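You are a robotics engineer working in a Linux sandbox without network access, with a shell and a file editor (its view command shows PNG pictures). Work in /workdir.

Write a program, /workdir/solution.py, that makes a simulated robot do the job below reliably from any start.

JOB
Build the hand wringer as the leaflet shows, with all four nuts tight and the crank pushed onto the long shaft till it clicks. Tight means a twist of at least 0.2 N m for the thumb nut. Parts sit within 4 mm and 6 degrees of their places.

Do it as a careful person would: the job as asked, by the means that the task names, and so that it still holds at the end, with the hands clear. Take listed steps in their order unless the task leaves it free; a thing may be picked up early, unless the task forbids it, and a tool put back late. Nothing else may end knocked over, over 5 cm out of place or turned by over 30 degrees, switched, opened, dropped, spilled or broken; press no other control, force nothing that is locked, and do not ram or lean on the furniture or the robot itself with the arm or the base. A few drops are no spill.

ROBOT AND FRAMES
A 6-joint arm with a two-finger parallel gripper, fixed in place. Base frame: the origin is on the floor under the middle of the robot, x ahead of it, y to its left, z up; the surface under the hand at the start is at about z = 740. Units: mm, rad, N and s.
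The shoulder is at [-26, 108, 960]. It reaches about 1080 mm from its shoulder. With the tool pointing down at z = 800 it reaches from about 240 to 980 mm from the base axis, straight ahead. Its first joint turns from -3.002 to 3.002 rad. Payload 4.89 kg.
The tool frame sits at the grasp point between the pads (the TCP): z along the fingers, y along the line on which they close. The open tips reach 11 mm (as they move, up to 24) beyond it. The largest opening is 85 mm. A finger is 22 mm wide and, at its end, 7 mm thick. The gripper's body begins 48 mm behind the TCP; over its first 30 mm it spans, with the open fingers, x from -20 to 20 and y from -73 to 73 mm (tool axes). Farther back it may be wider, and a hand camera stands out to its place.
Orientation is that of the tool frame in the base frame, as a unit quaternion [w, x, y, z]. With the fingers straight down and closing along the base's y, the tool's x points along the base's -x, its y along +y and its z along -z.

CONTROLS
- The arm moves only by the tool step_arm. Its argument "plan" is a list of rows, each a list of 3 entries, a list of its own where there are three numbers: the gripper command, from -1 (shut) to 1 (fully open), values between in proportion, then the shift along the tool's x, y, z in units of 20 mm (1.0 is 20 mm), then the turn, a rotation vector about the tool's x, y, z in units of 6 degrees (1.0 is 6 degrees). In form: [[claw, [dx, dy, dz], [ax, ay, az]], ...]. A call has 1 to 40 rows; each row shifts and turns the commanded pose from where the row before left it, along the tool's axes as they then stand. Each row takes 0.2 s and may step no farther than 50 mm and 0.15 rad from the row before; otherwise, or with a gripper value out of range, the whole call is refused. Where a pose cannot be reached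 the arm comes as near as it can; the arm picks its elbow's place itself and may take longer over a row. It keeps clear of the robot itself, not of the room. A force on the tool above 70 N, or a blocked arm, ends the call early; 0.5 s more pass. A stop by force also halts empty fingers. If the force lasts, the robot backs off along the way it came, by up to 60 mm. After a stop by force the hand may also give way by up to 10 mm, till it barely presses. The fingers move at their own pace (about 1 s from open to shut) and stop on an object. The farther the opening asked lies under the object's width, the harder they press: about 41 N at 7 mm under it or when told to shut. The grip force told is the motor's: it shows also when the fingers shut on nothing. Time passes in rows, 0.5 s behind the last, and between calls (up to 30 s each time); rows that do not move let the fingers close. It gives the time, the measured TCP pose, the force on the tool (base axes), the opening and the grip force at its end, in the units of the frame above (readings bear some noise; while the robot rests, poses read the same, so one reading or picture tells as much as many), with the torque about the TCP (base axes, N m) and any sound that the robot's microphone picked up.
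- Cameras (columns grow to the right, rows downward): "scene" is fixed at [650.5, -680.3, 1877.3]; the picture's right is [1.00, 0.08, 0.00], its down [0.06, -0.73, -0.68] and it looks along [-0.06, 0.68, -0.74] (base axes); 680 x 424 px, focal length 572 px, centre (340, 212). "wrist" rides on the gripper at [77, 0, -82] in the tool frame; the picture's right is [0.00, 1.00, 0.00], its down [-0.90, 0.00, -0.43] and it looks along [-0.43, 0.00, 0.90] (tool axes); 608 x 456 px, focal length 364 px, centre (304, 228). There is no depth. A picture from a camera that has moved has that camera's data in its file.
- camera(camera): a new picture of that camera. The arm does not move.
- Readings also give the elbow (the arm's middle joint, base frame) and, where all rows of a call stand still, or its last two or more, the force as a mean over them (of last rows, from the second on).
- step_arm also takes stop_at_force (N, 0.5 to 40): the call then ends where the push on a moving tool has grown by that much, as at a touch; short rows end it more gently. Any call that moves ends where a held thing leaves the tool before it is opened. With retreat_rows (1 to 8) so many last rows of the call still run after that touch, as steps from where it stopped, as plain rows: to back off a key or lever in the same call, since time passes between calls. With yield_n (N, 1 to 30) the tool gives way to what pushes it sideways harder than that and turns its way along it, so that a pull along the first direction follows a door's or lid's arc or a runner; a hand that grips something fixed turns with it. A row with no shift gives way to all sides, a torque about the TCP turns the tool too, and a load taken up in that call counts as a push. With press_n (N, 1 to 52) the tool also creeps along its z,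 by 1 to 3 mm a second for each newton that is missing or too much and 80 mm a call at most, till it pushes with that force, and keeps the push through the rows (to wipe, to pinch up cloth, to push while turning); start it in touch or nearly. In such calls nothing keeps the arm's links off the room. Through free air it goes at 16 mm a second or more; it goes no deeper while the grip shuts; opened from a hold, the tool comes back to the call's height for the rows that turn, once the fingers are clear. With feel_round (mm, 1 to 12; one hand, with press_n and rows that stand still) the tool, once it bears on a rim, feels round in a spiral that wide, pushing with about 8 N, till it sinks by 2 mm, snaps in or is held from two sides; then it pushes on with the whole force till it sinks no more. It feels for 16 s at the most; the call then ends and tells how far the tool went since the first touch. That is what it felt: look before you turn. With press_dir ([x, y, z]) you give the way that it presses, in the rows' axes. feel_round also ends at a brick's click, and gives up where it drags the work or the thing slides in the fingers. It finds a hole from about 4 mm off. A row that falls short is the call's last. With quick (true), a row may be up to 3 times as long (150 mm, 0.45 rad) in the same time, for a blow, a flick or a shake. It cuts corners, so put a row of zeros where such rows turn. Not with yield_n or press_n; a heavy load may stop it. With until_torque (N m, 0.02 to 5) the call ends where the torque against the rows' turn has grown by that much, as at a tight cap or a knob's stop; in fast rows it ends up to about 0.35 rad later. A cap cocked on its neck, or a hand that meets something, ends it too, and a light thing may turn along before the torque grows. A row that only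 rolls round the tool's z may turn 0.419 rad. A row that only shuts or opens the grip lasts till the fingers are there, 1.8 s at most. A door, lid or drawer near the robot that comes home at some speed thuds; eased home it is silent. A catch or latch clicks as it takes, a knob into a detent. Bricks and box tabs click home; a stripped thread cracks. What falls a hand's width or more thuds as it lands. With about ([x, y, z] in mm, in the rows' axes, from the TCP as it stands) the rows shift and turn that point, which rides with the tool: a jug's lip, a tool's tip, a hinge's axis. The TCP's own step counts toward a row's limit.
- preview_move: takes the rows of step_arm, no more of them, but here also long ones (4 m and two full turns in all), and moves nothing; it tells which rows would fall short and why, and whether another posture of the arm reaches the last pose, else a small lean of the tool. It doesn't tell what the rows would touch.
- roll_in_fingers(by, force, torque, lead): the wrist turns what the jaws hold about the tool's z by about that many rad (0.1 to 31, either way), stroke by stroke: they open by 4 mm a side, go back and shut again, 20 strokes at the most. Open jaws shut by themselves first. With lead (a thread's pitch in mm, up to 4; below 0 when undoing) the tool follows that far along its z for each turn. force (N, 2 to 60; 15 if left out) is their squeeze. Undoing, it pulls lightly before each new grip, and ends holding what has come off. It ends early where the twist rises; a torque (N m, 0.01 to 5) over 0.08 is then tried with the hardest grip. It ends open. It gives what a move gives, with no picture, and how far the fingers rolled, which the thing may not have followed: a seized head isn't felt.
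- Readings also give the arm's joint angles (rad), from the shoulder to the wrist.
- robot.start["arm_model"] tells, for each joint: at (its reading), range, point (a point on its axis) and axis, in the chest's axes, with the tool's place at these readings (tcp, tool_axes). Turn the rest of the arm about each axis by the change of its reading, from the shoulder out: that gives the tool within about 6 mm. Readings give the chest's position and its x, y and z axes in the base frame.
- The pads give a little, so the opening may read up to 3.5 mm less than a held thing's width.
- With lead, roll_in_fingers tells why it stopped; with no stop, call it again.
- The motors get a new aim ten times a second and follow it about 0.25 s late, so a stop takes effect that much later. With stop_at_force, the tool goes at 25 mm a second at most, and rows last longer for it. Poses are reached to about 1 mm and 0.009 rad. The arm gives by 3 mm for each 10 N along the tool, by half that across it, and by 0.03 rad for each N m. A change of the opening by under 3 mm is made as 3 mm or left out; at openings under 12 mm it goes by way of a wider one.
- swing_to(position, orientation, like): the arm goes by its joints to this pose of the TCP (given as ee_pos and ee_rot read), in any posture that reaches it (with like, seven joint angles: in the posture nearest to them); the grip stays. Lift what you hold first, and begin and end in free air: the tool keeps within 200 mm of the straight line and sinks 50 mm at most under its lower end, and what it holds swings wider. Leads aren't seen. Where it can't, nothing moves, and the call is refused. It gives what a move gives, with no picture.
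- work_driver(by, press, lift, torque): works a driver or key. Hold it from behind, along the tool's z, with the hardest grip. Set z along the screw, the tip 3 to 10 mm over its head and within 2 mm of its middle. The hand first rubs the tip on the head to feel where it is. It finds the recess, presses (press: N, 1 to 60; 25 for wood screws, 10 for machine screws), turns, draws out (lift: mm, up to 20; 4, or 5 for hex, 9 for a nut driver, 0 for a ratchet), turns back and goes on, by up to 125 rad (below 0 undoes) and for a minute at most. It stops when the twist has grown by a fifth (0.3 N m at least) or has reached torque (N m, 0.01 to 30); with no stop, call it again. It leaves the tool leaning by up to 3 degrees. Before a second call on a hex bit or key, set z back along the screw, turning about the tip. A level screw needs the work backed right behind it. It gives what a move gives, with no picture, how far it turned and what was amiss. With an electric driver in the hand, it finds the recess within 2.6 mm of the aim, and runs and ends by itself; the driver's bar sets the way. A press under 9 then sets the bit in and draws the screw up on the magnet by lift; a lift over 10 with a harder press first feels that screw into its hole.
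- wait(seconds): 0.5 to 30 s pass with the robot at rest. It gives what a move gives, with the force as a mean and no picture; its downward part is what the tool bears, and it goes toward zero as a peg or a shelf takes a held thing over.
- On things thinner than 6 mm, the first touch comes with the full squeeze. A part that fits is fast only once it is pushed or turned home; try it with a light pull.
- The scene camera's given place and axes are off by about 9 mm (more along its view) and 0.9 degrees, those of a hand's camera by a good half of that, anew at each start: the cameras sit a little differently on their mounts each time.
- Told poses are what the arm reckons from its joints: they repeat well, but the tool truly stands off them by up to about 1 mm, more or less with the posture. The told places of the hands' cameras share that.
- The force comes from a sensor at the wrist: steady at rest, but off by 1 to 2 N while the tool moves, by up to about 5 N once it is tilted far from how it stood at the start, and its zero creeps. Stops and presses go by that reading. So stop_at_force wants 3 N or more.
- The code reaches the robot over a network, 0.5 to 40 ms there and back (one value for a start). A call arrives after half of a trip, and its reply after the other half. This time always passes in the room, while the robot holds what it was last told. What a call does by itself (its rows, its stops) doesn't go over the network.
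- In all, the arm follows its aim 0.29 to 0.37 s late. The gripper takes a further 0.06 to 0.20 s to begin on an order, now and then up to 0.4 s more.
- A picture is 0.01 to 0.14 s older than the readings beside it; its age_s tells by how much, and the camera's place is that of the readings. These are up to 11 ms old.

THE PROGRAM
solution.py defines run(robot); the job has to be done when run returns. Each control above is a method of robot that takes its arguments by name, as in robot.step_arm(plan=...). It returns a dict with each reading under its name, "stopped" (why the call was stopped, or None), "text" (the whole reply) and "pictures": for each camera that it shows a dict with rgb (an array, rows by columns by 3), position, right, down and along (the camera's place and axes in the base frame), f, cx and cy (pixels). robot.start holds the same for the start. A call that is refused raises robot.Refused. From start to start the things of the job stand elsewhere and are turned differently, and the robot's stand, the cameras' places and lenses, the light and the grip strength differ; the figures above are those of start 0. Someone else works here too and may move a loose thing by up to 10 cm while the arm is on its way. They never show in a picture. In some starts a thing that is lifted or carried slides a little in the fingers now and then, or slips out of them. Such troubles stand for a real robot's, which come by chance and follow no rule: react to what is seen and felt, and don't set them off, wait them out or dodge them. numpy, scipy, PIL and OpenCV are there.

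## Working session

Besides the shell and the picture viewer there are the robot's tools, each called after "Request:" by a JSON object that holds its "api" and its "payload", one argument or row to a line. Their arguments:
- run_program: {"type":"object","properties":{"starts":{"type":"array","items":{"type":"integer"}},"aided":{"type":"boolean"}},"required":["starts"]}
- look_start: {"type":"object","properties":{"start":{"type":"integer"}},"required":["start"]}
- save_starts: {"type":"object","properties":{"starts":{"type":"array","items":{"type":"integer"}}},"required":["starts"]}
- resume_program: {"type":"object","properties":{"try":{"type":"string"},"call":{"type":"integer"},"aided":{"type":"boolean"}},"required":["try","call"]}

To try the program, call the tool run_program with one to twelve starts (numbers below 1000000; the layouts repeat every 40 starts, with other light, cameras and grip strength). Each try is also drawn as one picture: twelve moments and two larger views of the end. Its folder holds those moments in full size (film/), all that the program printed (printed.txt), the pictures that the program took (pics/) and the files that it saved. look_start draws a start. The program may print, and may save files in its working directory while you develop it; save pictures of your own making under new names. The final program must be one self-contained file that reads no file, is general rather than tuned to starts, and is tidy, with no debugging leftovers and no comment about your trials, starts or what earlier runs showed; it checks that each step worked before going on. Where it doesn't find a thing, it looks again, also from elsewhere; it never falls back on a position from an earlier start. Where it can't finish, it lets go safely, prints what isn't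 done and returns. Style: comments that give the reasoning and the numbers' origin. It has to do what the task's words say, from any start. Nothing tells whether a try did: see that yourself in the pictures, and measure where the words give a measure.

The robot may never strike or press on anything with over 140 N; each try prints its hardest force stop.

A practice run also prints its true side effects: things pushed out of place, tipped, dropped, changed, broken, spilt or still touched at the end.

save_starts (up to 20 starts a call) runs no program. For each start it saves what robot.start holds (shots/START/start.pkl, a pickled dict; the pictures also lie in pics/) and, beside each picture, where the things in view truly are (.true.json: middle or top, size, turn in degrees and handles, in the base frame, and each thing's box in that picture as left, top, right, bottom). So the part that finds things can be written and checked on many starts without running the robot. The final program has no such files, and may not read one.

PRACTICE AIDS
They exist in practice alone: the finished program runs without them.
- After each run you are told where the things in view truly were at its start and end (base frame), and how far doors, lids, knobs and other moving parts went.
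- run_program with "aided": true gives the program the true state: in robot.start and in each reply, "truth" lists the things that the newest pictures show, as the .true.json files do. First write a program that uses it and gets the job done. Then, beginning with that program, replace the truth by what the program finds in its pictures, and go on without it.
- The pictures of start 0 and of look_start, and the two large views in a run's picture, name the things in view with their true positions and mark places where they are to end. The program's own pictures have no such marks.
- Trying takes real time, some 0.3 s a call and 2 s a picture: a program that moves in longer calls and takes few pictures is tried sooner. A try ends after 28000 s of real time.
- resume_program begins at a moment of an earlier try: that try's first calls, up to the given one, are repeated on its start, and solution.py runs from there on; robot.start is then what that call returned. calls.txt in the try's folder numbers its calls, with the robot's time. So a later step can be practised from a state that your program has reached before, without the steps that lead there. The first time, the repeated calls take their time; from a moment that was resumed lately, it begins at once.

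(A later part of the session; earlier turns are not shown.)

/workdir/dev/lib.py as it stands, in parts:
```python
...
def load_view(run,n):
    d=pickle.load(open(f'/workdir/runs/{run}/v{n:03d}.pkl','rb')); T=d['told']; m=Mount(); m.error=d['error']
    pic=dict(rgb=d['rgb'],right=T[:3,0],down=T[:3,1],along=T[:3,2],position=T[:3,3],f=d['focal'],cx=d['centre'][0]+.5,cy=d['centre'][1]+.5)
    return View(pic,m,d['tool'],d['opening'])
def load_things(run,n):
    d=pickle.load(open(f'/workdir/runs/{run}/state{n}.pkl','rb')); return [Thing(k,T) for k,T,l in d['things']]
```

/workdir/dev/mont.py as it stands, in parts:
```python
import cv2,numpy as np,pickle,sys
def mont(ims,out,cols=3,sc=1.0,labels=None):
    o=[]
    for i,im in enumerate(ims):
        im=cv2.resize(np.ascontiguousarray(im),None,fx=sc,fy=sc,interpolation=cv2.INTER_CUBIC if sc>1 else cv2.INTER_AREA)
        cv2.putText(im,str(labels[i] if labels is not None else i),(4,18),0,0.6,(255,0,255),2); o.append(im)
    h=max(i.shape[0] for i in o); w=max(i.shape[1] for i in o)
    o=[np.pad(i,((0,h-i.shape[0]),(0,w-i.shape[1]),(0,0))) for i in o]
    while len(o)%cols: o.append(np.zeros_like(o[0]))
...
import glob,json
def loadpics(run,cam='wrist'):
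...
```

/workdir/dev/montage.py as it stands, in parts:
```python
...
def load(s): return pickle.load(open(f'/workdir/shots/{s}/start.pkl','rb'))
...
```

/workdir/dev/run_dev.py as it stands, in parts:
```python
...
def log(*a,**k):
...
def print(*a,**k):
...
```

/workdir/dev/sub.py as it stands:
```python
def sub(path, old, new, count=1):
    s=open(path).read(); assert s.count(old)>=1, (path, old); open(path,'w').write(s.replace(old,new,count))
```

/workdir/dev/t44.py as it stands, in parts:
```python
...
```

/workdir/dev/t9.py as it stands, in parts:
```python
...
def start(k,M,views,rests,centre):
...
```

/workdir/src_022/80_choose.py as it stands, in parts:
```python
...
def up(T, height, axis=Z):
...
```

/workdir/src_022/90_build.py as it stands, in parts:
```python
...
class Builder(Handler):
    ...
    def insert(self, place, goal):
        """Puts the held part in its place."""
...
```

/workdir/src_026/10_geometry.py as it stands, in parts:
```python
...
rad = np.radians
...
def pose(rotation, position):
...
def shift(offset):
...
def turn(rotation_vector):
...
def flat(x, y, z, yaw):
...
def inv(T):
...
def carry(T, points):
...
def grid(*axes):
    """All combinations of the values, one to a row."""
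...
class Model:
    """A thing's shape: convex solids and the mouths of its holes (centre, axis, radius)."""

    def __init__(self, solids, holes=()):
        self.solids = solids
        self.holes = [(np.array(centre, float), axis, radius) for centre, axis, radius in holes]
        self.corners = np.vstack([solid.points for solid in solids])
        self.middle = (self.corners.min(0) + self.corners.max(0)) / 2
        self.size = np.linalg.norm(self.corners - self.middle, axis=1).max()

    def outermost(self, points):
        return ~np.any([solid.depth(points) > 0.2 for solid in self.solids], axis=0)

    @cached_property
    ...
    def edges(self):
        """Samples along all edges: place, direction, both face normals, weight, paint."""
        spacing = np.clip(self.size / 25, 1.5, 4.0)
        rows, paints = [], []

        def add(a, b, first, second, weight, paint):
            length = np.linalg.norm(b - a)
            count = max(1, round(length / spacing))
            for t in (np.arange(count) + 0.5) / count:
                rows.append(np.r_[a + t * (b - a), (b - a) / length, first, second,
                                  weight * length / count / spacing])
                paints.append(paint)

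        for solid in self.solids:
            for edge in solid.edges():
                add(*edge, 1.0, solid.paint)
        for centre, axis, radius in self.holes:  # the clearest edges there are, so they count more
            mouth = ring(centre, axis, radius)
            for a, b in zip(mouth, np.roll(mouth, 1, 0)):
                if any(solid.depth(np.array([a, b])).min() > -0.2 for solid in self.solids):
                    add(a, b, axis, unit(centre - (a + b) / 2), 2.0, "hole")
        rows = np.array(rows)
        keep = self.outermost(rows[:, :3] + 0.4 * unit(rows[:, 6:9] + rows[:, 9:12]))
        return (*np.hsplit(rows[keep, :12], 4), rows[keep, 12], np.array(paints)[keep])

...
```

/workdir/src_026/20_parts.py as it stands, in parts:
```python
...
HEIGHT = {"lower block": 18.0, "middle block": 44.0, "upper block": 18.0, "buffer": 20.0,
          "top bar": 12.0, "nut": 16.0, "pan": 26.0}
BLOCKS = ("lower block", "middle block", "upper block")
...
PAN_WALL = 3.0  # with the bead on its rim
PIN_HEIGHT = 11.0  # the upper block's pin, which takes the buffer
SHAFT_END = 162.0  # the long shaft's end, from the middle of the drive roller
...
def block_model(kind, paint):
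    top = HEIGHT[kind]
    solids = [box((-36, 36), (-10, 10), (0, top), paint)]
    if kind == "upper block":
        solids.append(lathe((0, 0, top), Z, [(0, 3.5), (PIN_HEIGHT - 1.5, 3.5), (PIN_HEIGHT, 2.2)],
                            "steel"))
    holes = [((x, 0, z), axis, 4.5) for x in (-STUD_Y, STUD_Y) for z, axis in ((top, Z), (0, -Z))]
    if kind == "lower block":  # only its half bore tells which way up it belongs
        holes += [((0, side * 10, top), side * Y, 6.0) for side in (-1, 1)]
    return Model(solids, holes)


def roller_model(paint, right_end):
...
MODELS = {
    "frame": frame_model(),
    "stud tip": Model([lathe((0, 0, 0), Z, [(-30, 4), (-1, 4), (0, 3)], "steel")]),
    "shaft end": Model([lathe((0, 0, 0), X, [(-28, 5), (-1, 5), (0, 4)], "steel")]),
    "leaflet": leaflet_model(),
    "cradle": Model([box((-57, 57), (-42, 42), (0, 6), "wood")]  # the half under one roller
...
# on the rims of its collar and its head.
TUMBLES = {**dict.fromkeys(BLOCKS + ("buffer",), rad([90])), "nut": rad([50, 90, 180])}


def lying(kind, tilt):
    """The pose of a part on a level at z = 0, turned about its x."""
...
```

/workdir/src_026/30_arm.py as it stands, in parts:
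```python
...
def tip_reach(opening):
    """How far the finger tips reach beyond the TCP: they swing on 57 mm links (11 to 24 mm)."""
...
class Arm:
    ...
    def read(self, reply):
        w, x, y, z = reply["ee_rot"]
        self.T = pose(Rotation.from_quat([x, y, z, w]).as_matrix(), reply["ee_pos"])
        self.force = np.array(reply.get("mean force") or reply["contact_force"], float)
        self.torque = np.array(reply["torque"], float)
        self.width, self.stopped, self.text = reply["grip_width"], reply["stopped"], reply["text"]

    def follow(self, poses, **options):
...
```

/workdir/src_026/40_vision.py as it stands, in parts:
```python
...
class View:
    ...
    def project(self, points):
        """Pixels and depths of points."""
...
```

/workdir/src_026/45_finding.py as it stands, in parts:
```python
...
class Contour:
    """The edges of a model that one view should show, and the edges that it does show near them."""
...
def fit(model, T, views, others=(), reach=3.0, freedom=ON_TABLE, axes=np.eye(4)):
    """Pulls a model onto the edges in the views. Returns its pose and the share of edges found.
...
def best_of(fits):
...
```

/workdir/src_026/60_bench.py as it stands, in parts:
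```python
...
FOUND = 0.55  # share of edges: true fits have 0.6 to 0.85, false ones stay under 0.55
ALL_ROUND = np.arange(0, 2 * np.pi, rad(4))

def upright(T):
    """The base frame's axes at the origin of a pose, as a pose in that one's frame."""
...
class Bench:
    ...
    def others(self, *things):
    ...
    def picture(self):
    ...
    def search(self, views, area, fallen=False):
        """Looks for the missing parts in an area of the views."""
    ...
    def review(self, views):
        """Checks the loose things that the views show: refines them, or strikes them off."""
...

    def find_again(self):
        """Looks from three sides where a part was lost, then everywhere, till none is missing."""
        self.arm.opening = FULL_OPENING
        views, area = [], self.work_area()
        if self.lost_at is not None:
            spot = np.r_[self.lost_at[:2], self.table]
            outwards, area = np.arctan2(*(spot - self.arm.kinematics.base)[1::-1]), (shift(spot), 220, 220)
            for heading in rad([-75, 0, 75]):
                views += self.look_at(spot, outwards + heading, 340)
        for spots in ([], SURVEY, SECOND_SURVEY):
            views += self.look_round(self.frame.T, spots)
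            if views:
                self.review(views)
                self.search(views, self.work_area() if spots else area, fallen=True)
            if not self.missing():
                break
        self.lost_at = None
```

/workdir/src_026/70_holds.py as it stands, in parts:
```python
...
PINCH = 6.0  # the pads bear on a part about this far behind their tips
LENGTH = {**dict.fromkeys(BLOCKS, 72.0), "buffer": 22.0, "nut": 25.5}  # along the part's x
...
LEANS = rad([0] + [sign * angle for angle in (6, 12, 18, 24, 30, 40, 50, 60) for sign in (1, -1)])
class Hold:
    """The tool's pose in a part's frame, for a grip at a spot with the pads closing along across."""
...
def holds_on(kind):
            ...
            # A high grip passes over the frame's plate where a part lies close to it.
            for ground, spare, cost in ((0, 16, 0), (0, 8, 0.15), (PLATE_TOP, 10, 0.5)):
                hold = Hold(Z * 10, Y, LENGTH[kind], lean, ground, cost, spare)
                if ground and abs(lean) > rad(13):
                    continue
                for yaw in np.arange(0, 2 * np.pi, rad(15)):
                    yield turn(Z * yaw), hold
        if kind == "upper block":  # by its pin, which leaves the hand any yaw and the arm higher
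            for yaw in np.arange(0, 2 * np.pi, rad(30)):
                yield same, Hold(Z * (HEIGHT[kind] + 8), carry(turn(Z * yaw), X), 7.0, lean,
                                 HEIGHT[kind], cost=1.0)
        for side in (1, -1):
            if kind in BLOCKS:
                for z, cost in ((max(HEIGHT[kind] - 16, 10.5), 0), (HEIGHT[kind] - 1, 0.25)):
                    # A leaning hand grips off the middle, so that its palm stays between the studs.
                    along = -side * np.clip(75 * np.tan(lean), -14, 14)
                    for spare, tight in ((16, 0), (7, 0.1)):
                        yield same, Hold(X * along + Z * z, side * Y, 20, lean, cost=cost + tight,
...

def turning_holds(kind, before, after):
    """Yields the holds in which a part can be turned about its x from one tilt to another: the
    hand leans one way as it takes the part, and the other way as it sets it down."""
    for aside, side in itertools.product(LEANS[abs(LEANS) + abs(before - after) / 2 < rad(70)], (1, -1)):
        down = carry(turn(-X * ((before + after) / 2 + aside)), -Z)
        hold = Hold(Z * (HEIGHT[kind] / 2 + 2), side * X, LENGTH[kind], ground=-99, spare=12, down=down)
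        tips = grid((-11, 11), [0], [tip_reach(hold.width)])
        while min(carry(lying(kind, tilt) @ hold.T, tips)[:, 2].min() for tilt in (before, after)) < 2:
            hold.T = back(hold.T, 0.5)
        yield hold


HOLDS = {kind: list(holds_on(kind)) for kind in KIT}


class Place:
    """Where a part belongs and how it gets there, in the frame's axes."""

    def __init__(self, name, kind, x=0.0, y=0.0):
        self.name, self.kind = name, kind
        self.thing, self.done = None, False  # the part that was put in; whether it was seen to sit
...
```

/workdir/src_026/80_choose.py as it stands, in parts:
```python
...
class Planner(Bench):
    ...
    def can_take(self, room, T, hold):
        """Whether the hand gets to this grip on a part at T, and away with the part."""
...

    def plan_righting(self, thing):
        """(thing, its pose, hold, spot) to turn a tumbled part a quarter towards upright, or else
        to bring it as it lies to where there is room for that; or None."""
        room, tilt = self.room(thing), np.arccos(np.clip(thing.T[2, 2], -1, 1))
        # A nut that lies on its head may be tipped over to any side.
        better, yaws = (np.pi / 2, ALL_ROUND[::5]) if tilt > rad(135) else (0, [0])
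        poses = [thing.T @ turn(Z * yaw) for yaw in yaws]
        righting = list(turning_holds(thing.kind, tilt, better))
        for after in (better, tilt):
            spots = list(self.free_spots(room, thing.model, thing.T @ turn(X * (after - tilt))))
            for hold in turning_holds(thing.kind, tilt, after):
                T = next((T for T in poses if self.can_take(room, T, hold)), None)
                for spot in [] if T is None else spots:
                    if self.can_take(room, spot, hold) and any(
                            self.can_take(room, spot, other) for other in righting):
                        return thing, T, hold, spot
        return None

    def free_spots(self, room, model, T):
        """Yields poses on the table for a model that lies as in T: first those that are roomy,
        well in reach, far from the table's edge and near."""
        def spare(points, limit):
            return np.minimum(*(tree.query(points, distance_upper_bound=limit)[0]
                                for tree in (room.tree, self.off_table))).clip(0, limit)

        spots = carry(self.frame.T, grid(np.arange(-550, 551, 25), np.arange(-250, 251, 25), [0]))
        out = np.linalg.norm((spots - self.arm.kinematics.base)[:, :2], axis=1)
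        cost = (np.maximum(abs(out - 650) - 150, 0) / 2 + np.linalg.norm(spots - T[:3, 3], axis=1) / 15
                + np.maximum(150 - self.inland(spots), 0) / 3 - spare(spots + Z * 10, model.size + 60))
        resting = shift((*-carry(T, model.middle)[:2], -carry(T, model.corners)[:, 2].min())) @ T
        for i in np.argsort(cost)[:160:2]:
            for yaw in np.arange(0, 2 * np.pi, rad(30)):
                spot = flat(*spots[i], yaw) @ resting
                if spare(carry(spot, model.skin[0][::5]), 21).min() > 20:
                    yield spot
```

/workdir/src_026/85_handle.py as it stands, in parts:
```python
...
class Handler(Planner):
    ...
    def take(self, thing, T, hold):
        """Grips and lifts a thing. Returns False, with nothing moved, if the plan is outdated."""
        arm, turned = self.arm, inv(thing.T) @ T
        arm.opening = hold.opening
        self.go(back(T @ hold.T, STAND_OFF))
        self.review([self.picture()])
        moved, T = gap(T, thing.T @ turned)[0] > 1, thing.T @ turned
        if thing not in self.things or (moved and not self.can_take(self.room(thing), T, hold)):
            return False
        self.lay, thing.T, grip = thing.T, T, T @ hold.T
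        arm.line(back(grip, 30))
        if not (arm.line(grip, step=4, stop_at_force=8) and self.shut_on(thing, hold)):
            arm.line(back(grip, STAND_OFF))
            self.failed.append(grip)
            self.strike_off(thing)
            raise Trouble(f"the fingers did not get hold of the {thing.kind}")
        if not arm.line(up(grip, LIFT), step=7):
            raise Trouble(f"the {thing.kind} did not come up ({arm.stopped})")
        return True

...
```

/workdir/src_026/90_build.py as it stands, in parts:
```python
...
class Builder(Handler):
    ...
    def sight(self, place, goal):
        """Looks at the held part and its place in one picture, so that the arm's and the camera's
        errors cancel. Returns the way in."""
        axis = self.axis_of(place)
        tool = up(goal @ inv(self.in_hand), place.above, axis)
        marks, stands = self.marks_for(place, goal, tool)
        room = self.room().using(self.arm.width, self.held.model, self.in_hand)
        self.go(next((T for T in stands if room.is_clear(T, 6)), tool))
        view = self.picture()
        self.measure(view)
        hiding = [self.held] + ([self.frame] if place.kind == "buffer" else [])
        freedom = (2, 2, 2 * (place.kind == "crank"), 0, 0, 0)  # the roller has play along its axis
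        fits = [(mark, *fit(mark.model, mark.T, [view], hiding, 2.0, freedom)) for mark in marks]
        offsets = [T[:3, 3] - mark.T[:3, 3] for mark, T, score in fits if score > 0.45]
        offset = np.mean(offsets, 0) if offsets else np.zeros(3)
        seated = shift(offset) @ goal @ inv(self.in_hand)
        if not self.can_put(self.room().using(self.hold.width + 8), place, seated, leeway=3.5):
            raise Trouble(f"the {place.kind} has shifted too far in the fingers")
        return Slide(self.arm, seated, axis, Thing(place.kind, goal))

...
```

```bash
cd /workdir && python - <<'E'
import glob,re,collections,numpy as np
S=collections.defaultdict(list)
for f in glob.glob('runs/02[2-6]_*/log.txt'):
    for m in re.finditer(r'MEASURE ([a-z ]+) \[([^]]*)\] \[([^]]*)\] ([\d.]+)',open(f).read()):
        d=np.array(m[2].split(),float); r=np.array(m[3].split(),float); S[m[1]].append(float(m[4]))
        if (abs(d).max()>2.5 or abs(r).max()>4 or float(m[4])<0.7) and m[1]!='nut': print(f[5:-8],m[0])
for k,v in S.items(): print(k,len(v),np.round(np.percentile(v,[0,5,50]),2))
E
awk '/===== front left nut/{f=1} f' runs/026_start52/log.txt | grep -v "^      fit" | cut -c1-190 | sed -n 63,130p | grep -v camera | cut -c1-150 | tail -45
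```

```text
023_start70 MEASURE pan [0.7 0.3 3.1] [ 0.9  1.2 -0.3] 0.8
023_start70 MEASURE middle block [ 0.1 -0.   5.2] [ 0.1  0.2 -0. ] 0.8
023_start70 MEASURE middle block [ 2.  -0.5  3.5] [0.  4.1 0.1] 0.84
026_start98 MEASURE drive roller [ 2.7  0.3 -0. ] [ 0.1 -0.2 -0.1] 0.71
026_start98 MEASURE buffer [ 1.5  0.3 -2.1] [-0.  -5.2 -0. ] 0.75
023_start62 MEASURE lower block [-0.1 -0.4  2.8] [-0.1  0.1 -0. ] 0.83
026_start96 MEASURE upper block [ 0.8 -0.4  7.8] [0.  6.7 0. ] 0.78
023_start56 MEASURE upper block [-5.6 -0.   5.6] [-0.  -0.3  0.1] 0.76
023_start56 MEASURE pan [ 1.2 -0.1  4.8] [-0.3 -3.2 -0.5] 0.67
023_start77 MEASURE drive roller [ 2.6 -0.3 -0.2] [-0.  -0.1 -0.1] 0.71
023_start76 MEASURE pan [ 14.8  -0.1 -12.5] [ 0.4 28.4  0.3] 0.7
023_start76 MEASURE pan [ 1.5 -0.1  2.6] [ 1.   0.5 -0.1] 0.76
023_start76 MEASURE pan [ 0.2 -0.3  1.5] [ 0.5  0.4 -0.2] 0.56
023_start76 MEASURE pan [ 0.6 -0.   0.1] [ 0.1  0.2 -0.2] 0.66
023_start76 MEASURE pan [ 0.5  0.1 -0.2] [-0.1 -0.   0. ] 0.64
026_start93 MEASURE middle block [ 0.2 -0.6  5.5] [ 0.1 -0.1 -0.2] 0.79
026_start101 MEASURE buffer [-2.6 -1.   3.1] [ 0.  -0.9  0. ] 0.75
026_start101 MEASURE top bar [0.1 0.3 4. ] [-0.   1.7  0.1] 0.76
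pan 29 [0.56 0.65 0.77]
lower block 35 [0.79 0.8  0.84]
drive roller 16 [0.71 0.71 0.74]
middle block 36 [0.74 0.74 0.83]
pressure roller 13 [0.82 0.82 0.84]
upper block 36 [0.75 0.76 0.81]
buffer 64 [0.72 0.79 0.85]
top bar 13 [0.74 0.75 0.83]
nut 64 [0.62 0.64 0.81]
crank 7 [0.78 0.78 0.82]
#529 t1286 step 15  [522.9 551.6 961.3] F [0.4 0.2 0.6] M [-0.04  0.06  0.01] w 35.9 0.0  err [ 0.   0.1 -0.4] [-0.2 -0.  -0. ]
#530 t1287 step 1  [522.9 551.6 961.4] F [0.6 0.5 0.8] M [-0.13  0.09  0.01] w 21.3 0.1  err [ 0.   0.1 -0.2] [-0.2 -0.  -0. ]
#531 t1291 step 15 {'until_torque': np.float64(0.35)} [523.1 551.7 961.3] F [ 0.5 -0.5  0.9] M [0.08 0.07 0.01] w 21.3 0.0  err [ 0.2  0.2 -0.4] [-0. 
#532 t1292 step 1  [523.1 551.7 961.3] F [ 0.3 -0.1  0.6] M [-0.02  0.05  0.02] w 35.9 0.1  err [ 0.2  0.1 -0.3] [-0.  -0.2 -0. ]
#533 t1296 step 15  [523.6 551.8 960.3] F [1.5 0.  0.3] M [0.   0.22 0.01] w 35.9 0.1  err [ 0.7  0.3 -0.4] [ 0.1  0.2 -0. ]
#534 t1297 step 1  [523.5 551.8 960.3] F [0.8 0.5 0.3] M [-0.13  0.12 -0.01] w 21.3 0.0  err [ 0.5  0.2 -0.4] [ 0.1 -0.2 -0. ]
#535 t1301 step 15 {'until_torque': np.float64(0.37)} [523.4 551.7 960.4] F [0.7 0.8 0.8] M [-0.1  0.1  0. ] w 21.3 0.1  err [ 0.5  0.2 -0.3] [-0.   0
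#536 t1302 step 1  [523.4 551.7 960.4] F [0.6 0.5 0.8] M [-0.08  0.09  0.  ] w 35.9 0.2  err [ 0.4  0.2 -0.3] [-0.   0.   0.1]
#537 t1305 step 15  [523.7 551.8 959.6] F [0.1 0.5 0.8] M [-0.07  0.02  0.01] w 35.9 0.1  err [ 0.7  0.3 -0.2] [ 0.2  0.1 -0. ]
#538 t1307 step 1  [523.7 551.8 959.7] F [0.1 0.2 0.7] M [-0.07  0.01  0.01] w 21.3 0.1  err [ 0.6  0.2 -0.1] [ 0.2  0.1 -0. ]
#539 t1310 step 15 {'until_torque': np.float64(0.35)} [523.3 551.7 959.9] F [0.7 0.7 0.3] M [-0.08  0.1   0.01] w 21.3 0.1  err [0.4 0.2 0.1] [-0.2  0
#540 t1312 step 1  [523.3 551.7 959.9] F [0.6 0.7 0.4] M [-0.1   0.09  0.01] w 36.5 0.0  err [0.3 0.2 0.1] [-0.2  0.   0.1]
#541 t1315 step 15  [523.  551.7 959. ] F [0.5 0.4 0.9] M [-0.04  0.08  0.01] w 36.5 0.1  err [0.1 0.2 0.1] [-0.1 -0.1  0.1]
#542 t1316 step 1  [523.  551.8 959. ] F [0.4 0.4 0.9] M [-0.07  0.04  0.01] w 21.3 0.1  err [0.1 0.2 0.1] [-0.1 -0.1  0.1]
#543 t1320 step 15 {'until_torque': np.float64(0.35)} [523.  551.7 958.6] F [0.5 0.6 0.6] M [-0.09  0.07  0.01] w 21.3 0.1  err [ 0.1  0.2 -0.2] [-0.1
#544 t1321 step 1  [523.  551.8 958.7] F [0.4 0.5 0.6] M [-0.03  0.13  0.01] w 36.5 0.1  err [ 0.1  0.2 -0.1] [-0.1  0.1  0.1]
#545 t1325 step 15  [523.1 551.9 957.7] F [0.5 0.7 0.6] M [-0.09  0.07  0.01] w 36.5 0.1  err [ 0.2  0.3 -0.2] [ 0.2 -0.3 -0. ]
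#546 t1326 step 1  [523.1 551.9 957.7] F [0.3 0.6 0.4] M [-0.07 -0.02  0.  ] w 21.3 0.1  err [ 0.2  0.3 -0.2] [ 0.2 -0.3 -0. ]
#547 t1330 step 15 {'until_torque': np.float64(0.36)} [522.8 552.  957.7] F [ 1.  -0.2  0.6] M [0.03 0.16 0.  ] w 21.3 0.0  err [-0.1  0.4 -0.2] [ 0.1
#548 t1331 step 1  [522.8 552.  957.7] F [ 0.9 -0.2  0.7] M [0.01 0.11 0.  ] w 36.5 0.0  err [-0.1  0.4 -0.2] [ 0.1 -0.1 -0. ]
#549 t1335 step 15  [523.  551.6 956.8] F [ 0.9  0.2 -0.2] M [-0.03  0.13  0.01] w 36.5 0.1  err [ 0.1  0.1 -0.1] [0.1 0.2 0.2]
#550 t1336 step 1  [523.  551.6 956.8] F [0.9 0.2 0.2] M [0.01 0.15 0.  ] w 21.3 0.1  err [ 0.1  0.1 -0.1] [0.1 0.2 0.2]
#551 t1339 step 15 {'until_torque': np.float64(0.36)} [522.7 551.6 956.7] F [0.6 0.2 0. ] M [-0.02  0.09  0.01] w 21.3 0.1  err [-0.2  0.1 -0.2] [-0.1
#552 t1341 step 1  [522.7 551.7 956.8] F [0.8 0.5 0.4] M [-0.06  0.12  0.01] w 36.5 0.3  err [-0.1  0.2 -0.1] [-0.1 -0.1  0.3]
#553 t1342 step 4  [522.7 551.5 986.9] F [ 0.8 -0.   0.2] M [-0.05  0.16 -0.01] w 36.5 0.0  err [-0.1 -0.  -0. ] [-0.1 -0.1  0.3]
   screw front left nut None 5.35
STATE state_tighten.pkl after call 553
#554 t1351 step 40  [554.2 583.4 989.8] F [ 0.8 -0.1  0.6] M [0.02 0.11 0.  ] w 36.5 0.1  #555 t1354 step 13  [559.3 588.1 981.1] F [1.  0.3 0.8] M [-
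#556 t1356 step 9 {'stop_at_force': 8} [559.5 588.4 956.3] F [0.5 0.2 1.5] M [-0.02  0.05  0.01] w 36.5 0.1  err [-0.1  0.1  0.3] [-0.   0.2 -0.2]
#557 t1358 step 1  [559.7 588.  955.3] F [ 0.9 -0.3  1.1] M [-0.01  0.13  0.01] w 23.9 39.8  err [ 0.1 -0.3 -0.6] [-0.1  0.2  0.3]
#558 t1366 step 37 {'until_torque': np.float64(0.35)} [559.1 587.4 954.9] F [-2.5 -1.5  1.3] M [-0.08  0.07  0.04] w 23.9 39.7  err [-0.5 -0.8 -1.1] [
#559 t1367 step 1  [560.  587.9 955.9] F [-0.2 -0.4  0. ] M [0.04 0.13 0.  ] w 35.9 0.1  err [ 0.3 -0.3 -0. ] [ 0.  -0.1  0.1]
#560 t1368 step 4  [559.7 587.9 985.3] F [0.7 0.1 0.8] M [-0.02  0.11 -0.01] w 35.9 0.1  err [-0.  -0.3 -0.6] [0.  0.  0.1]
   screw back left nut None 5.63
#561 t1375 step 28  [693.2 381.9 980.7] F [1.  0.7 0.7] M [-0.1   0.13  0.01] w 35.9 0.0  err [ 0.5  0.  -0.2] [0.2 0.1 0.2]
#562 t1377 step 9 {'stop_at_force': 8} [693.2 382.  955.3] F [1.  0.3 1.2] M [-0.02  0.18  0.01] w 35.9 0.1  err [ 0.5  0.2 -0.5] [0.2 0.1 0.2]
#563 t1378 step 1  [693.2 381.5 955.4] F [ 1.1 -0.9  1.4] M [-0.13  0.15 -0.01] w 23.9 39.7  err [ 0.5 -0.3 -0.4] [0.1 0.1 0.2]
#564 t1386 step 37 {'until_torque': np.float64(0.37)} [691.9 380.6 955.2] F [-1.  -4.4  0.6] M [-0.01  0.12  0.02] w 23.9 39.3  err [-0.6 -1.1 -0.8] [
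#565 t1388 step 1  [691.9 380.6 955.2] F [1.5 0.  0.4] M [-0.04  0.16  0.01] w 35.9 0.1  err [-0.5 -1.  -0.7] [-0.1 -0.2  0.3]
#566 t1389 step 4  [693.1 382.  985.8] F [0.3 0.3 0.7] M [-0.03  0.04  0.  ] w 35.9 0.1  err [ 0.5  0.3 -0.1] [-0.1 -0.2  0.2]
   screw front right nut None 5.63
#567 t1396 step 29  [729.5 419.  981.3] F [1.  0.2 1. ] M [0.02 0.15 0.01] w 35.9 0.1  err [0.2 0.4 0.3] [-0.   0.1 -0.2]
#568 t1398 step 9 {'stop_at_force': 8} [729.7 419.3 955.9] F [0.4 0.2 1.2] M [-0.04  0.07  0.01] w 35.9 0.0  err [ 0.3  0.7 -0.1] [-0.   0.1 -0.2]
#569 t1400 step 1  [729.9 418.4 956.1] F [ 0.8 -1.3  1.1] M [-0.07  0.13  0.  ] w 23.9 40.2  err [ 0.5 -0.2  0.1] [-0.1 -0.   0.3]
#570 t1408 step 37 {'until_torque': np.float64(0.36)} [728.7 417.8 955.5] F [-1.  -3.4  1.4] M [-0.05  0.12  0.04] w 23.9 39.3  err [-0.6 -0.7 -0.5] [
```

```bash
cd /workdir && python - <<'E'
import glob,re,collections,numpy as np,pickle
for f in sorted(glob.glob('runs/02[2-6]_*/log.txt')):
    L=open(f).read()
    try: F=[T for k,T,l in pickle.load(open(f[:-7]+'state0.pkl','rb'))['things'] if k=='frame'][0]
    except Exception: continue
    n=len(re.findall('TAKE',L)); out=[]
    for m in re.finditer(r'#(\d+) t(\d+) step (\d+) [^#]*?\[ *([-\d.]+) +([-\d.]+) +([-\d.]+) *\] F[^#]*?left the fingers',L):
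        k=L.rfind('TAKE',0,m.start()); kind=re.match(r'TAKE ([a-z ]+) \[',L[k:])[1]
        p=(np.linalg.inv(F)@np.r_[[float(m[i]) for i in (4,5,6)],1])[:3]
        nx=re.search(r"looked for.*found (\[.*\]) missing (\[.*\])",L[m.end():m.end()+4000])
        out.append(f"   {kind} at {np.round(p).astype(int)} -> {nx and re.sub(r'[a-z]|\.0|[()]','',nx[1]).replace(chr(39),'')} {nx and nx[2]}")
    print(f[5:-8],'takes',n,'slips',len(out)); print(*out,sep='\n',end='\n' if out else '')
E
```

```text
022_start1 takes 19 slips 0
022_start2 takes 19 slips 2
   lower block at [ 41 -97  64] -> None None
   buffer at [  80 -234  211] -> None None
022_start3 takes 2 slips 0
022_start7 takes 19 slips 0
023_start45 takes 2 slips 0
023_start53 takes 3 slips 0
023_start56 takes 17 slips 0
023_start57 takes 22 slips 2
   upper block at [ 167 -113  111] -> [ , [173, -96, 10], 90] []
   top bar at [-238  -29   61] -> [ , [-236, 3, 0], 0] []
023_start58 takes 6 slips 0
023_start61 takes 6 slips 0
023_start62 takes 21 slips 1
   middle block at [-526 -134  264] -> [ , [-431, -224, 10], 90] []
023_start66 takes 3 slips 1
   pan at [276 117  67] -> [, [332, 173, 0], 0] []
023_start69 takes 8 slips 0
023_start70 takes 22 slips 1
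   nut at [ 375 -181  289] -> [, [391, -185, 0], 0] []
023_start76 takes 6 slips 1
   pan at [ 470 -188  214] -> [, [477, -176, 0], 0] []
023_start77 takes 21 slips 5
   lower block at [-153 -193   65] -> [ , [-152, -192, 0], 0] []
   nut at [133 -80 291] -> [, [387, 96, 16], 180] []
   nut at [ -16 -173  252] -> [, [-17, -174, 0], 0] []
   nut at [ -17 -174  161] -> [, [-61, -222, 13], 90] []
   nut at [ -41 -189  253] -> [, [318, -24, 0], 0] ['nut']
026_start101 takes 18 slips 0
026_start109 takes 19 slips 0
026_start110 takes 18 slips 0
026_start116 takes 19 slips 0
026_start52 takes 20 slips 3
   upper block at [ 102 -169   83] -> [ , [116, -136, 0], 0] []
   nut at [-29 -83 212] -> [, [-78, -103, 0], 0] []
   nut at [-266 -135   63] -> [, [-212, -150, 0], 0] []
026_start93 takes 27 slips 5
   nut at [ 230 -158   62] -> [, [250, -126, 0], 0] []
   nut at [227   5 202] -> [, [228, 6, 0], 0] []
   nut at [ 239 -104   63] -> [, [243, -121, 0], 0] []
   nut at [244 -30  64] -> [, [268, -79, 0], 0] []
   nut at [  36 -108   98] -> [, [-19, -148, 16], 180] []
026_start96 takes 29 slips 6
   lower block at [ -83 -193   63] -> [ , [-88, -205, 0], 0] []
   middle block at [-120  104   81] -> [ , [-120, 103, 0], 0] []
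   upper block at [-406  -44   98] -> [ , [-446, -78, 0], 0] []
   upper block at [-258 -141  105] -> [ , [-364, -156, 14], 91] []
   nut at [ 153 -153   63] -> [, [190, -114, 16], 180] []
   nut at [ 197 -114   63] -> [, [205, -114, 0], 0] []
026_start98 takes 65 slips 7
   upper block at [  62 -156   98] -> [ , [115, -161, 10], 90] []
   buffer at [-19 -64  98] -> [, [15, -191, 11], 90] []
   buffer at [  26 -147   41] -> [, [25, -140, 11], 90] []
   buffer at [-13 -85  98] -> [, [-26, -191, 0], 0] []
   buffer at [ 85 100  63] -> [, [85, 99, 0], 0] []
   nut at [194 120  64] -> [, [132, 112, 16], 180] []
   nut at [ 193 -126   64] -> [, [187, -119, 0], 0] []
```

```bash
cd /workdir/dev && export OMP_NUM_THREADS=1 OPENBLAS_NUM_THREADS=1 && cat > t45.py <<'E'
from lib import *
import re
ims=[]
for kind in ('lower block','middle block','upper block'):
  k=0
  for f in sorted(glob.glob('/workdir/runs/026*/log.txt')):
    L=open(f).read(); run=f.split('/')[-2]; F=[t.T for t in load_things(run,0) if t.kind=='frame'][0]
    for m in list(re.finditer(r"TAKE "+kind+r" \[([^]]*)\].*?camera (\d+)",L,re.S))[:1]:
        v=load_view(run,int(m[2])); p=carry(F,np.array(m[1].split(),float)+Z*HEIGHT[kind]*0.7)
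        c=np.clip(v.project(p)[0].astype(int),(100,110),(508,346))
        if k<(8 if kind[0]=='l' else 4): ims.append(cv2.resize(v.rgb[c[1]-110:c[1]+110,c[0]-100:c[0]+100],None,fx=1.5,fy=1.5,interpolation=cv2.INTER_CUBIC))
        k+=1
mont(ims,'/workdir/view/a.png',6)
E
python t45.py
```

```text
(no output)
```

View /workdir/view/a.png

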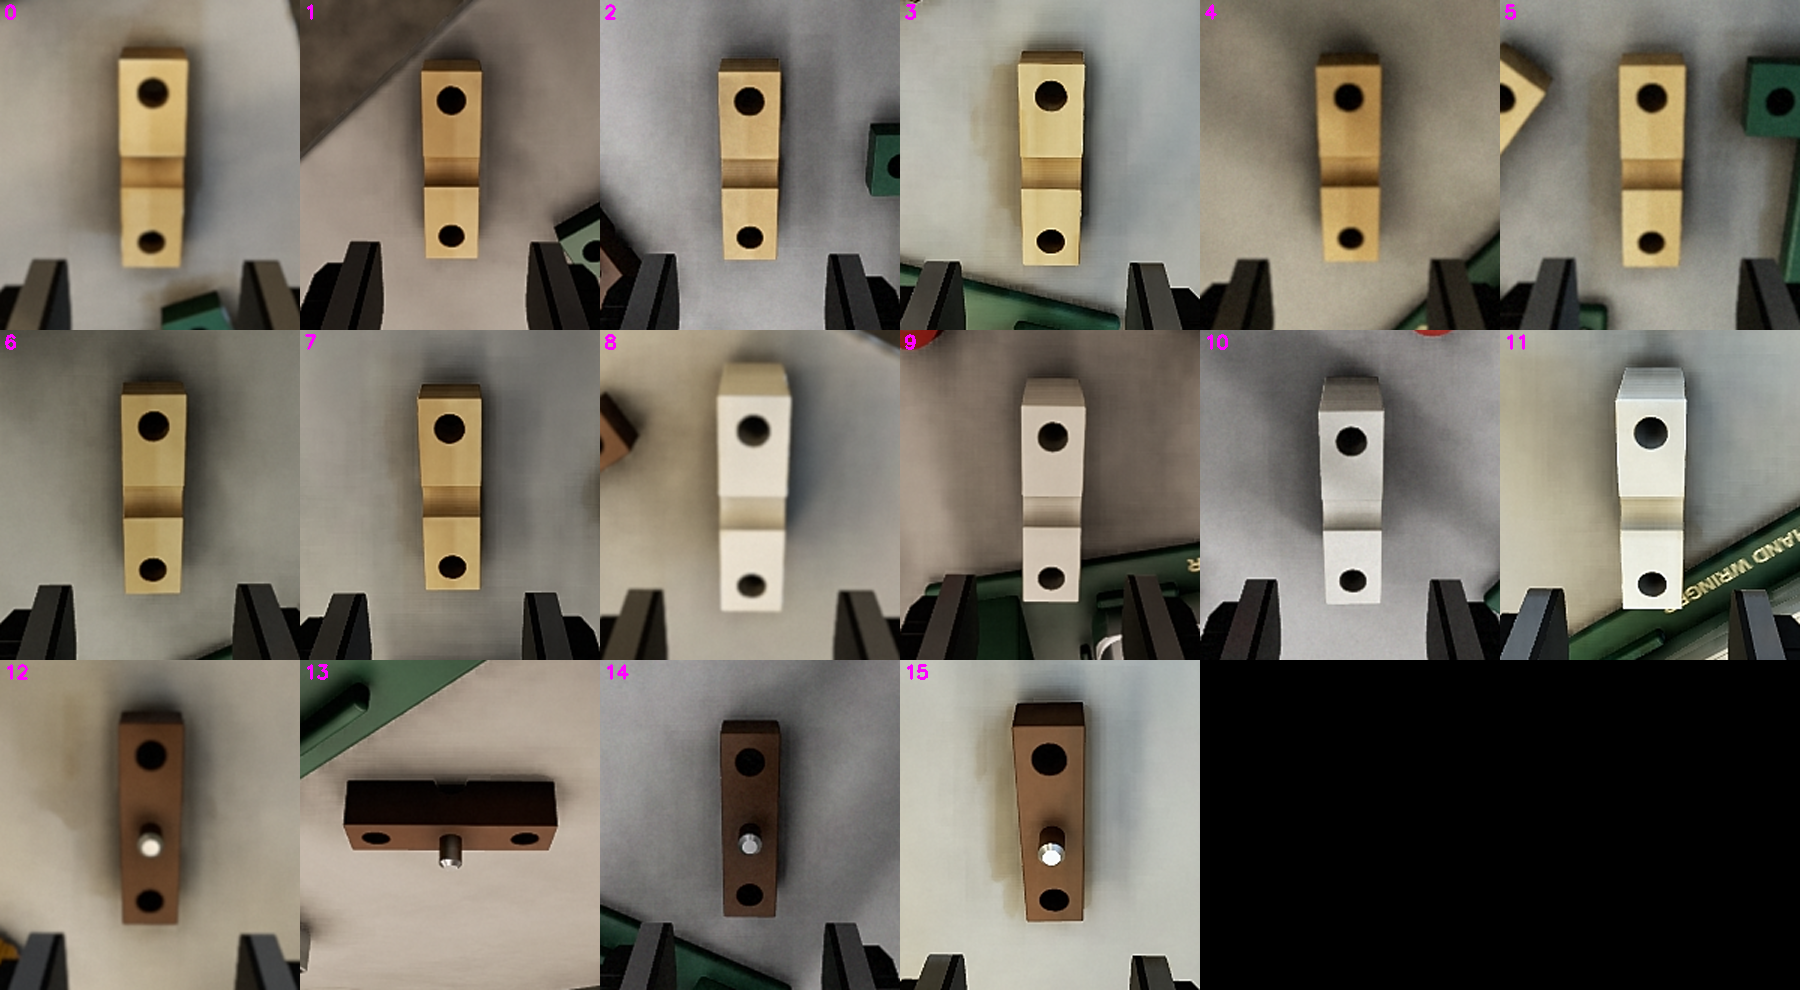

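```bash
cd /workdir && export OMP_NUM_THREADS=1 OPENBLAS_NUM_THREADS=1 && python - <<'E'
import sys; sys.path.insert(0,'dev')
from sub import sub
g='src/10_geometry.py'
sub(g,'''    """A thing's shape: convex solids and the mouths of its holes (centre, axis, radius)."""

    def __init__(self, solids, holes=()):
        self.solids = solids
''','''    """A thing's shape: convex solids, the mouths of its holes (centre, axis, radius), and the
    edges of grooves in its top (end, end)."""

    def __init__(self, solids, holes=(), grooves=()):
        self.solids, self.grooves = solids, grooves
''')
sub(g,'''        rows = np.array(rows)
        keep = self.outermost(rows[:, :3] + 0.4''','''        for a, b in self.grooves:
            add(a, b, Z, Z, 2.0, "hole")
        rows = np.array(rows)
        keep = self.outermost(rows[:, :3] + 0.4''')
p='src/20_parts.py'
sub(p,'''    if kind == "lower block":  # only its half bore tells which way up it belongs
        holes += [((0, side * 10, top), side * Y, 6.0) for side in (-1, 1)]
    return Model(solids, holes)
''','''    if kind == "lower block":  # only its half bore tells which way up it belongs
        return Model(solids, holes + [((0, s * 10, top), s * Y, BORE) for s in (-1, 1)],
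                     [grid([s * BORE], (-10, 10), [top]) for s in (-1, 1)])
    return Model(solids, holes)
''')
sub(p,'''PIN_HEIGHT = 11.0''','''BORE = 6.0  # the radius of the blocks' half bores
PIN_HEIGHT = 11.0''')
E
cd dev && cat > t46.py <<'E'
from lib import *
import re,lib
S=[]
for f in sorted(glob.glob('/workdir/runs/02[36]*/log.txt')):
    L=open(f).read(); run=f.split('/')[-2]
    try: th=load_things(run,0)
    except Exception: continue
    F=[t.T for t in th if t.kind=='frame'][0]
    for m in re.finditer(r"TAKE lower block \[([^]]*)\].*?camera (\d+)",L,re.S):
        p=carry(F,np.array(m[1].split(),float)); t=min((t for t in th if t.kind=='lower block'),key=lambda t:np.linalg.norm(t.T[:3,3]-p))
        if np.linalg.norm(t.T[:3,3]-p)<3: S.append((load_view(run,int(m[2])),t.T))
for r in (5,5.25,5.5,5.75,6):
    lib.BORE=r; M=block_model('lower block','tan'); print(r,np.mean([fit(M,T,[v],(),2.0)[1] for v,T in S]).round(3),len(S))
E
python t46.py
```

```text
5 0.82 36
5.25 0.834 36
5.5 0.84 36
5.75 0.841 36
6 0.835 36
```

```bash
cd /workdir && diff -r src src_026
```

```text
diff -r src/10_geometry.py src_026/10_geometry.py
156,157c156
<     """A thing's shape: convex solids, the mouths of its holes (centre, axis, radius), and the
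<     edges of grooves in its top (end, end)."""
---
>     """A thing's shape: convex solids and the mouths of its holes (centre, axis, radius)."""
159,160c158,159
<     def __init__(self, solids, holes=(), grooves=()):
<         self.solids, self.grooves = solids, grooves
---
>     def __init__(self, solids, holes=()):
>         self.solids = solids
200,201d198
<         for a, b in self.grooves:
<             add(a, b, Z, Z, 2.0, "hole")
diff -r src/20_parts.py src_026/20_parts.py
16d15
< BORE = 6.0  # the radius of the blocks' half bores
60,61c59
<         return Model(solids, holes + [((0, s * 10, top), s * Y, BORE) for s in (-1, 1)],
<                      [grid([s * BORE], (-10, 10), [top]) for s in (-1, 1)])
---
>         holes += [((0, side * 10, top), side * Y, 6.0) for side in (-1, 1)]
```

```bash
cd /workdir && export OMP_NUM_THREADS=1 OPENBLAS_NUM_THREADS=1 && sed -i 's/^BORE = 6.0 /BORE = 5.6 /' src/20_parts.py && cd dev && cat > t47.py <<'E'
from lib import *
import re
def both(kind,T,v):
    M=MODELS[kind]; out=[]
    for P in (T,T@lying(kind,np.pi)):
        P,s=fit(M,P,[v],(),2.0,axes=pose(P[:3,:3].T,(0,0,0))); out.append((s,Contour(M,P,v,(),0.25).weight.sum()))
    return out
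for kind in ('nut','lower block'):
  R=[]
  for f in sorted(glob.glob('/workdir/runs/02[236]*/log.txt')):
    L=open(f).read(); run=f.split('/')[-2]
    try: th=load_things(run,0)
    except Exception: continue
    F=[t.T for t in th if t.kind=='frame'][0]
    for m in re.finditer(r"TAKE "+kind+r" \[([^]]*)\].*?camera (\d+)",L,re.S):
        p=carry(F,np.array(m[1].split(),float)); t=min((t for t in th if t.kind==kind),key=lambda t:np.linalg.norm(t.T[:3,3]-p))
        first=np.linalg.norm(t.T[:3,3]-p)<3
        if not first and kind!='nut': continue
        try: v=load_view(run,int(m[2]))
        except Exception: continue
        (a,Ea),(b,Eb)=both(kind,t.T if first else flat(*p[:2],F[2,3],0),v)
        R.append((first,run,m[2],a,Ea,b,Eb,((a-0.55)*Ea-(b-0.55)*Eb)/min(Ea,Eb)))
  print(kind,'as laid out: n',sum(r[0] for r in R),'merit',np.percentile([r[-1] for r in R if r[0]],[0,5,50,100]),'diff',np.percentile([r[3]-r[5] for r in R if r[0]],[0,5,50,100]))
  for r in R:
    if not r[0]: print('  ',r[1:3],np.array(r[3:]))
  print([ (r[1:3],np.array(r[3:])) for r in sorted(R,key=lambda r:r[-1]) if r[0]][:3])
E
python t47.py
```

```text
nut as laid out: n 64 merit [0.18 0.23 0.3  0.46] diff [0.19 0.24 0.29 0.41]
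   ('023_start77', '75') [  0.54 130.94   0.47 133.22   0.07]
   ('023_start77', '77') [  0.79 110.24   0.46 143.53   0.36]
   ('026_start52', '66') [  0.72 109.13   0.4  142.05   0.36]
   ('026_start52', '70') [  0.67 110.24   0.7  142.79  -0.08]
   ('026_start93', '58') [  0.65 110.24   0.73 142.79  -0.12]
   ('026_start93', '62') [  0.66 110.24   0.71 142.79  -0.09]
   ('026_start93', '63') [  0.62 110.24   0.72 142.79  -0.15]
   ('026_start93', '73') [  0.8   94.47   0.57 124.06   0.22]
   ('026_start93', '77') [  0.79  95.51   0.54 126.28   0.25]
   ('026_start93', '80') [  0.67 110.24   0.69 140.95  -0.06]
   ('026_start93', '83') [  0.66 110.24   0.7  142.79  -0.09]
   ('026_start93', '87') [  0.65 110.24   0.71 142.79  -0.11]
   ('026_start93', '91') [  0.66 110.24   0.65 143.53  -0.03]
   ('026_start96', '75') [  0.68 110.24   0.75 142.79  -0.13]
   ('026_start96', '82') [  0.67 110.24   0.74 142.79  -0.13]
   ('026_start96', '89') [  0.67 109.13   0.73 142.43  -0.11]
   ('026_start96', '92') [  0.66 110.24   0.75 143.53  -0.15]
   ('026_start96', '95') [  0.65 110.24   0.73 141.69  -0.13]
   ('026_start96', '98') [  0.69 109.13   0.75 142.43  -0.12]
   ('026_start96', '101') [  0.67 110.24   0.74 142.79  -0.13]
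   ('026_start98', '163') [  0.66 111.34   0.79 143.53  -0.19]
   ('026_start98', '165') [  0.69 109.13   0.79 142.79  -0.18]
   ('026_start98', '169') [  0.65 110.24   0.76 142.79  -0.16]
   ('026_start98', '173') [  0.83 110.24   0.5  143.53   0.35]
[(('026_start101', '61'), array([  0.76,  95.51,   0.58, 125.54,   0.18])), (('026_start93', '51'), array([  0.81,  94.47,   0.61, 122.2 ,   0.19])), (('023_start70', '66'), array([  0.82,  93.36,   0.59, 121.09,   0.23]))]
lower block as laid out: n 43 merit [0.05 0.07 0.08 0.12] diff [-0.02 -0.    0.    0.07]
[(('023_start45', '13'), array([  0.82, 251.6 ,   0.85, 199.56,   0.05])), (('026_start52', '16'), array([  0.82, 251.6 ,   0.82, 199.56,   0.07])), (('026_start52', '12'), array([  0.82, 251.6 ,   0.82, 199.56,   0.07]))]
```

```bash
cd /workdir && export OMP_NUM_THREADS=1 OPENBLAS_NUM_THREADS=1 && python - <<'E'
import sys; sys.path.insert(0,'dev')
from sub import sub
p='src/20_parts.py'
sub(p,'''TUMBLES = {**dict.fromkeys(BLOCKS + ("buffer",), rad([90])), "nut": rad([50, 90, 180])}
''','''TUMBLES = {**dict.fromkeys(("middle block", "upper block", "buffer"), rad([90])),
           "lower block": rad([90, 180]), "nut": rad([50, 90, 180])}
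''')
b='src/60_bench.py'
sub(b,'''ALL_ROUND =''','''SURE = 0.63  # the same from close by, where true fits have 0.66 or more
# How much better a part has to fit upright than upside down. A collar or a groove on top adds
# edges, so only their absence tells: an upright nut leads by 0.2 or more, one on its head by
# nothing; an upright lower block leads by nothing, one upside down by -0.17.
UPRIGHT_LEAD = {"nut": 0.1, "lower block": -0.09}
ALL_ROUND =''')
sub(b,'''    def find_again(self):''','''    def check_way_up(self, thing, view):
        """From afar, a nut or a lower block looks much the same upside down; a close view tells."""
        if thing.kind in UPRIGHT_LEAD:
            poses = thing.T, thing.T @ up(turn(Y * np.pi), HEIGHT[thing.kind])
            fits = [fit(thing.model, T, [view], self.others(thing), 2.0, axes=upright(T)) for T in poses]
            thing.T = best_of((T, score - UPRIGHT_LEAD[thing.kind] * T[2, 2] / 2) for T, score in fits)[0]

    def find_again(self):''')
h='src/70_holds.py'
s=open(h).read(); i=s.index('def turning_holds'); j=s.index('HOLDS = {')
s=s[:i]+'''def turning_holds(kind, before, after):
    """Yields the holds in which a part can be turned about its x from one tilt to another: the
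    hand leans one way as it takes the part, and the other way as it sets it down."""
    asides = LEANS[abs(LEANS) + abs(before - after) / 2 < rad(60)]
    offsets = grid(np.arange(-8, 8.5, 0.5), [0], np.arange(0, -15, -0.5))
    depth = np.minimum(PINCH + offsets[:, 2], 11 - abs(offsets[:, 0]))  # of the grip in the pads
    for aside, side in itertools.product(asides, (1, -1)):
        down = carry(turn(-X * ((before + after) / 2 + aside)), -Z)
        hold = Hold(Z * (HEIGHT[kind] / 2 + 2), side * X, LENGTH[kind], ground=-99, spare=12, down=down)
        # The leaning pads have to give way to the table, yet cover the part's middle, or it squirts
        # out. To allow that, their corner may land 2 mm ahead of the part when it is set down.
        corners = offsets[:, None] + grid((-11, 11), [0], [tip_reach(hold.width)])
        first, then = (carry(lying(kind, tilt) @ hold.T, corners)[..., 2].min(1)
                       for tilt in (before, after))
        merit = np.minimum(depth, 4) + 0.3 * np.minimum(then, 2) + 0.01 * depth
        hold.T = hold.T @ shift(offsets[np.where((first > 1.5) & (then > -2), merit, -99).argmax()])
        yield hold


'''+s[j:]
open(h,'w').write(s)
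c='src/80_choose.py'
s=open(c).read(); i=s.index('    def plan_righting'); j=s.index('    def free_spots')
s=s[:i]+'''    def plan_righting(self, thing):
        """(thing, its pose, hold, spot) to turn a tumbled part a quarter towards upright, or else
        to bring it as it lies to where there is room for that; or None."""
        kind, room, tilt = thing.kind, self.room(thing), np.arccos(np.clip(thing.T[2, 2], -1, 1))

        def better(tilt):
            return np.pi / 2 if tilt > rad(135) else 0

        # What lies upside down may be tipped over to either side, and a nut to any side.
        yaws = np.arange(0, 2 * np.pi, rad(20 if kind == "nut" else 180)) if better(tilt) else [0]
        poses = [thing.T @ turn(Z * yaw) for yaw in yaws]
        for after in (better(tilt), tilt):
            # Where the part is not yet upright, the two plainest holds are to do the next turn.
            following = list(turning_holds(kind, after, better(after)))[:2]
            for hold in turning_holds(kind, tilt, after):
                T = next((T for T in poses if self.can_take(room, T, hold)), None)
                spots = [] if T is None else self.free_spots(room, thing.model, T @ turn(X * (after - tilt)))
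                for spot in spots:
                    if self.can_take(room, spot, hold) and (
                            not after or any(self.can_take(room, spot, other) for other in following)):
                        return thing, T, hold, spot
        return None

'''+s[j:]
open(c,'w').write(s)
sub(c,'''            for yaw in np.arange(0, 2 * np.pi, rad(30)):
                spot = flat''','''            for yaw in sorted(rad(np.arange(-150, 181, 30)), key=abs):
                spot = flat''')
d='src/85_handle.py'
sub(d,'''        self.review([self.picture()])
        moved''','''        view = self.picture()
        self.review([view])
        self.check_way_up(thing, view)
        moved''')
a='src/30_arm.py'
sub(a,'''        self.width, self.stopped, self.text = reply["grip_width"], reply["stopped"], reply["text"]
''','''        self.width, self.squeeze = reply["grip_width"], reply["finger_force"]
        self.stopped, self.text = reply["stopped"], reply["text"]
''')
E
cd dev; cat > t48.py <<'E'
from lib import *
for kind,b,a in (('nut',180,90),('nut',90,0),('nut',50,0),('nut',180,180),('nut',90,90),('buffer',90,0),('lower block',180,90),('lower block',90,0),('middle block',90,0)):
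    for h in list(turning_holds(kind,rad(b),rad(a)))[::2]:
        c=grid((-11,11),[0],[tip_reach(h.width)]); m=carry(inv(h.T),Z*(HEIGHT[kind]/2+2))
        print(kind,b,a,'corners',[round(carry(lying(kind,rad(t))@h.T,c)[:,2].min(),1) for t in (b,a)],'lean',[round(np.degrees(np.arccos(-(lying(kind,rad(t))@h.T)[2,2]))) for t in (b,a)],'middle in pad',round(m[0],1),round(tip_reach(h.width)-m[2],1))
        if kind!='nut' or b!=180 or a!=90: break
E
python t48.py; python t44.py
```

```text
nut 180 90 corners [np.float64(1.8), np.float64(-1.4)] lean [45, 45] middle in pad -7.0 2.0
nut 180 90 corners [np.float64(1.7), np.float64(-1.5)] lean [39, 51] middle in pad -6.0 1.5
nut 180 90 corners [np.float64(1.8), np.float64(-1.6)] lean [51, 39] middle in pad -8.0 3.0
nut 180 90 corners [np.float64(1.7), np.float64(-2.0)] lean [33, 57] middle in pad -5.5 1.5
nut 180 90 corners [np.float64(1.9), np.float64(-0.2)] lean [57, 33] middle in pad -8.0 3.0
nut 90 0 corners [np.float64(1.7), np.float64(-0.3)] lean [45, 45] middle in pad 0.5 4.0
nut 50 0 corners [np.float64(1.6), np.float64(2.1)] lean [25, 25] middle in pad 4.0 5.5
nut 180 180 corners [np.float64(2.0), np.float64(2.0)] lean [0, 0] middle in pad 7.0 4.0
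nut 90 90 corners [np.float64(6.7), np.float64(6.7)] lean [0, 0] middle in pad 5.0 6.0
buffer 90 0 corners [np.float64(1.5), np.float64(-0.0)] lean [45, 45] middle in pad -2.0 4.0
lower block 180 90 corners [np.float64(1.7), np.float64(-1.7)] lean [45, 45] middle in pad -4.5 1.0
lower block 90 0 corners [np.float64(1.5), np.float64(-1.7)] lean [45, 45] middle in pad -3.0 4.0
middle block 90 0 corners [np.float64(1.5), np.float64(8.4)] lean [45, 45] middle in pad -5.0 6.0
0 10 [0, 1, 2, 3, 4, 5, 6, 7, 8] 828 [124, 111, 114] (0, array([  25., -150.,    0.])) 2.1
30 10 [0, 1, 2, 3, 4, 5, 6, 7, 8] 828 [124, 111, 114] (0, array([  25., -150.,    0.])) 1.8
60 10 [0, 1, 2, 3, 4, 5, 6, 7, 8] 828 [124, 110, 114] (0, array([  25., -150.,    0.])) 1.7
90 10 [0, 1, 2, 3, 4, 5, 6, 7, 8] 828 [124, 110, 114] (0, array([  25., -150.,    0.])) 1.6
120 10 [6, 7] 828 [0, 100] (0, array([  25., -150.,    0.])) 1.2
150 10 [] 828 [] (90, array([  15., -150.,   11.])) 0.1
180 10 [] 828 [] (90, array([  15., -150.,   11.])) 0.1
210 10 [] 828 [] (90, array([  35., -150.,   11.])) 0.1
240 10 [6, 7] 828 [0, 102] (0, array([  25., -150.,    0.])) 1.2
270 10 [0, 1, 2, 3, 4, 5, 6, 7, 8] 828 [125, 111, 115] (0, array([  25., -150.,    0.])) 1.9
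300 10 [0, 1, 2, 3, 4, 5, 6, 7, 8] 828 [124, 111, 114] (0, array([  25., -150.,    0.])) 1.5
330 10 [1, 3, 5, 7] 828 [111, 108, 119] (0, array([  25., -150.,    0.])) 1.8
```

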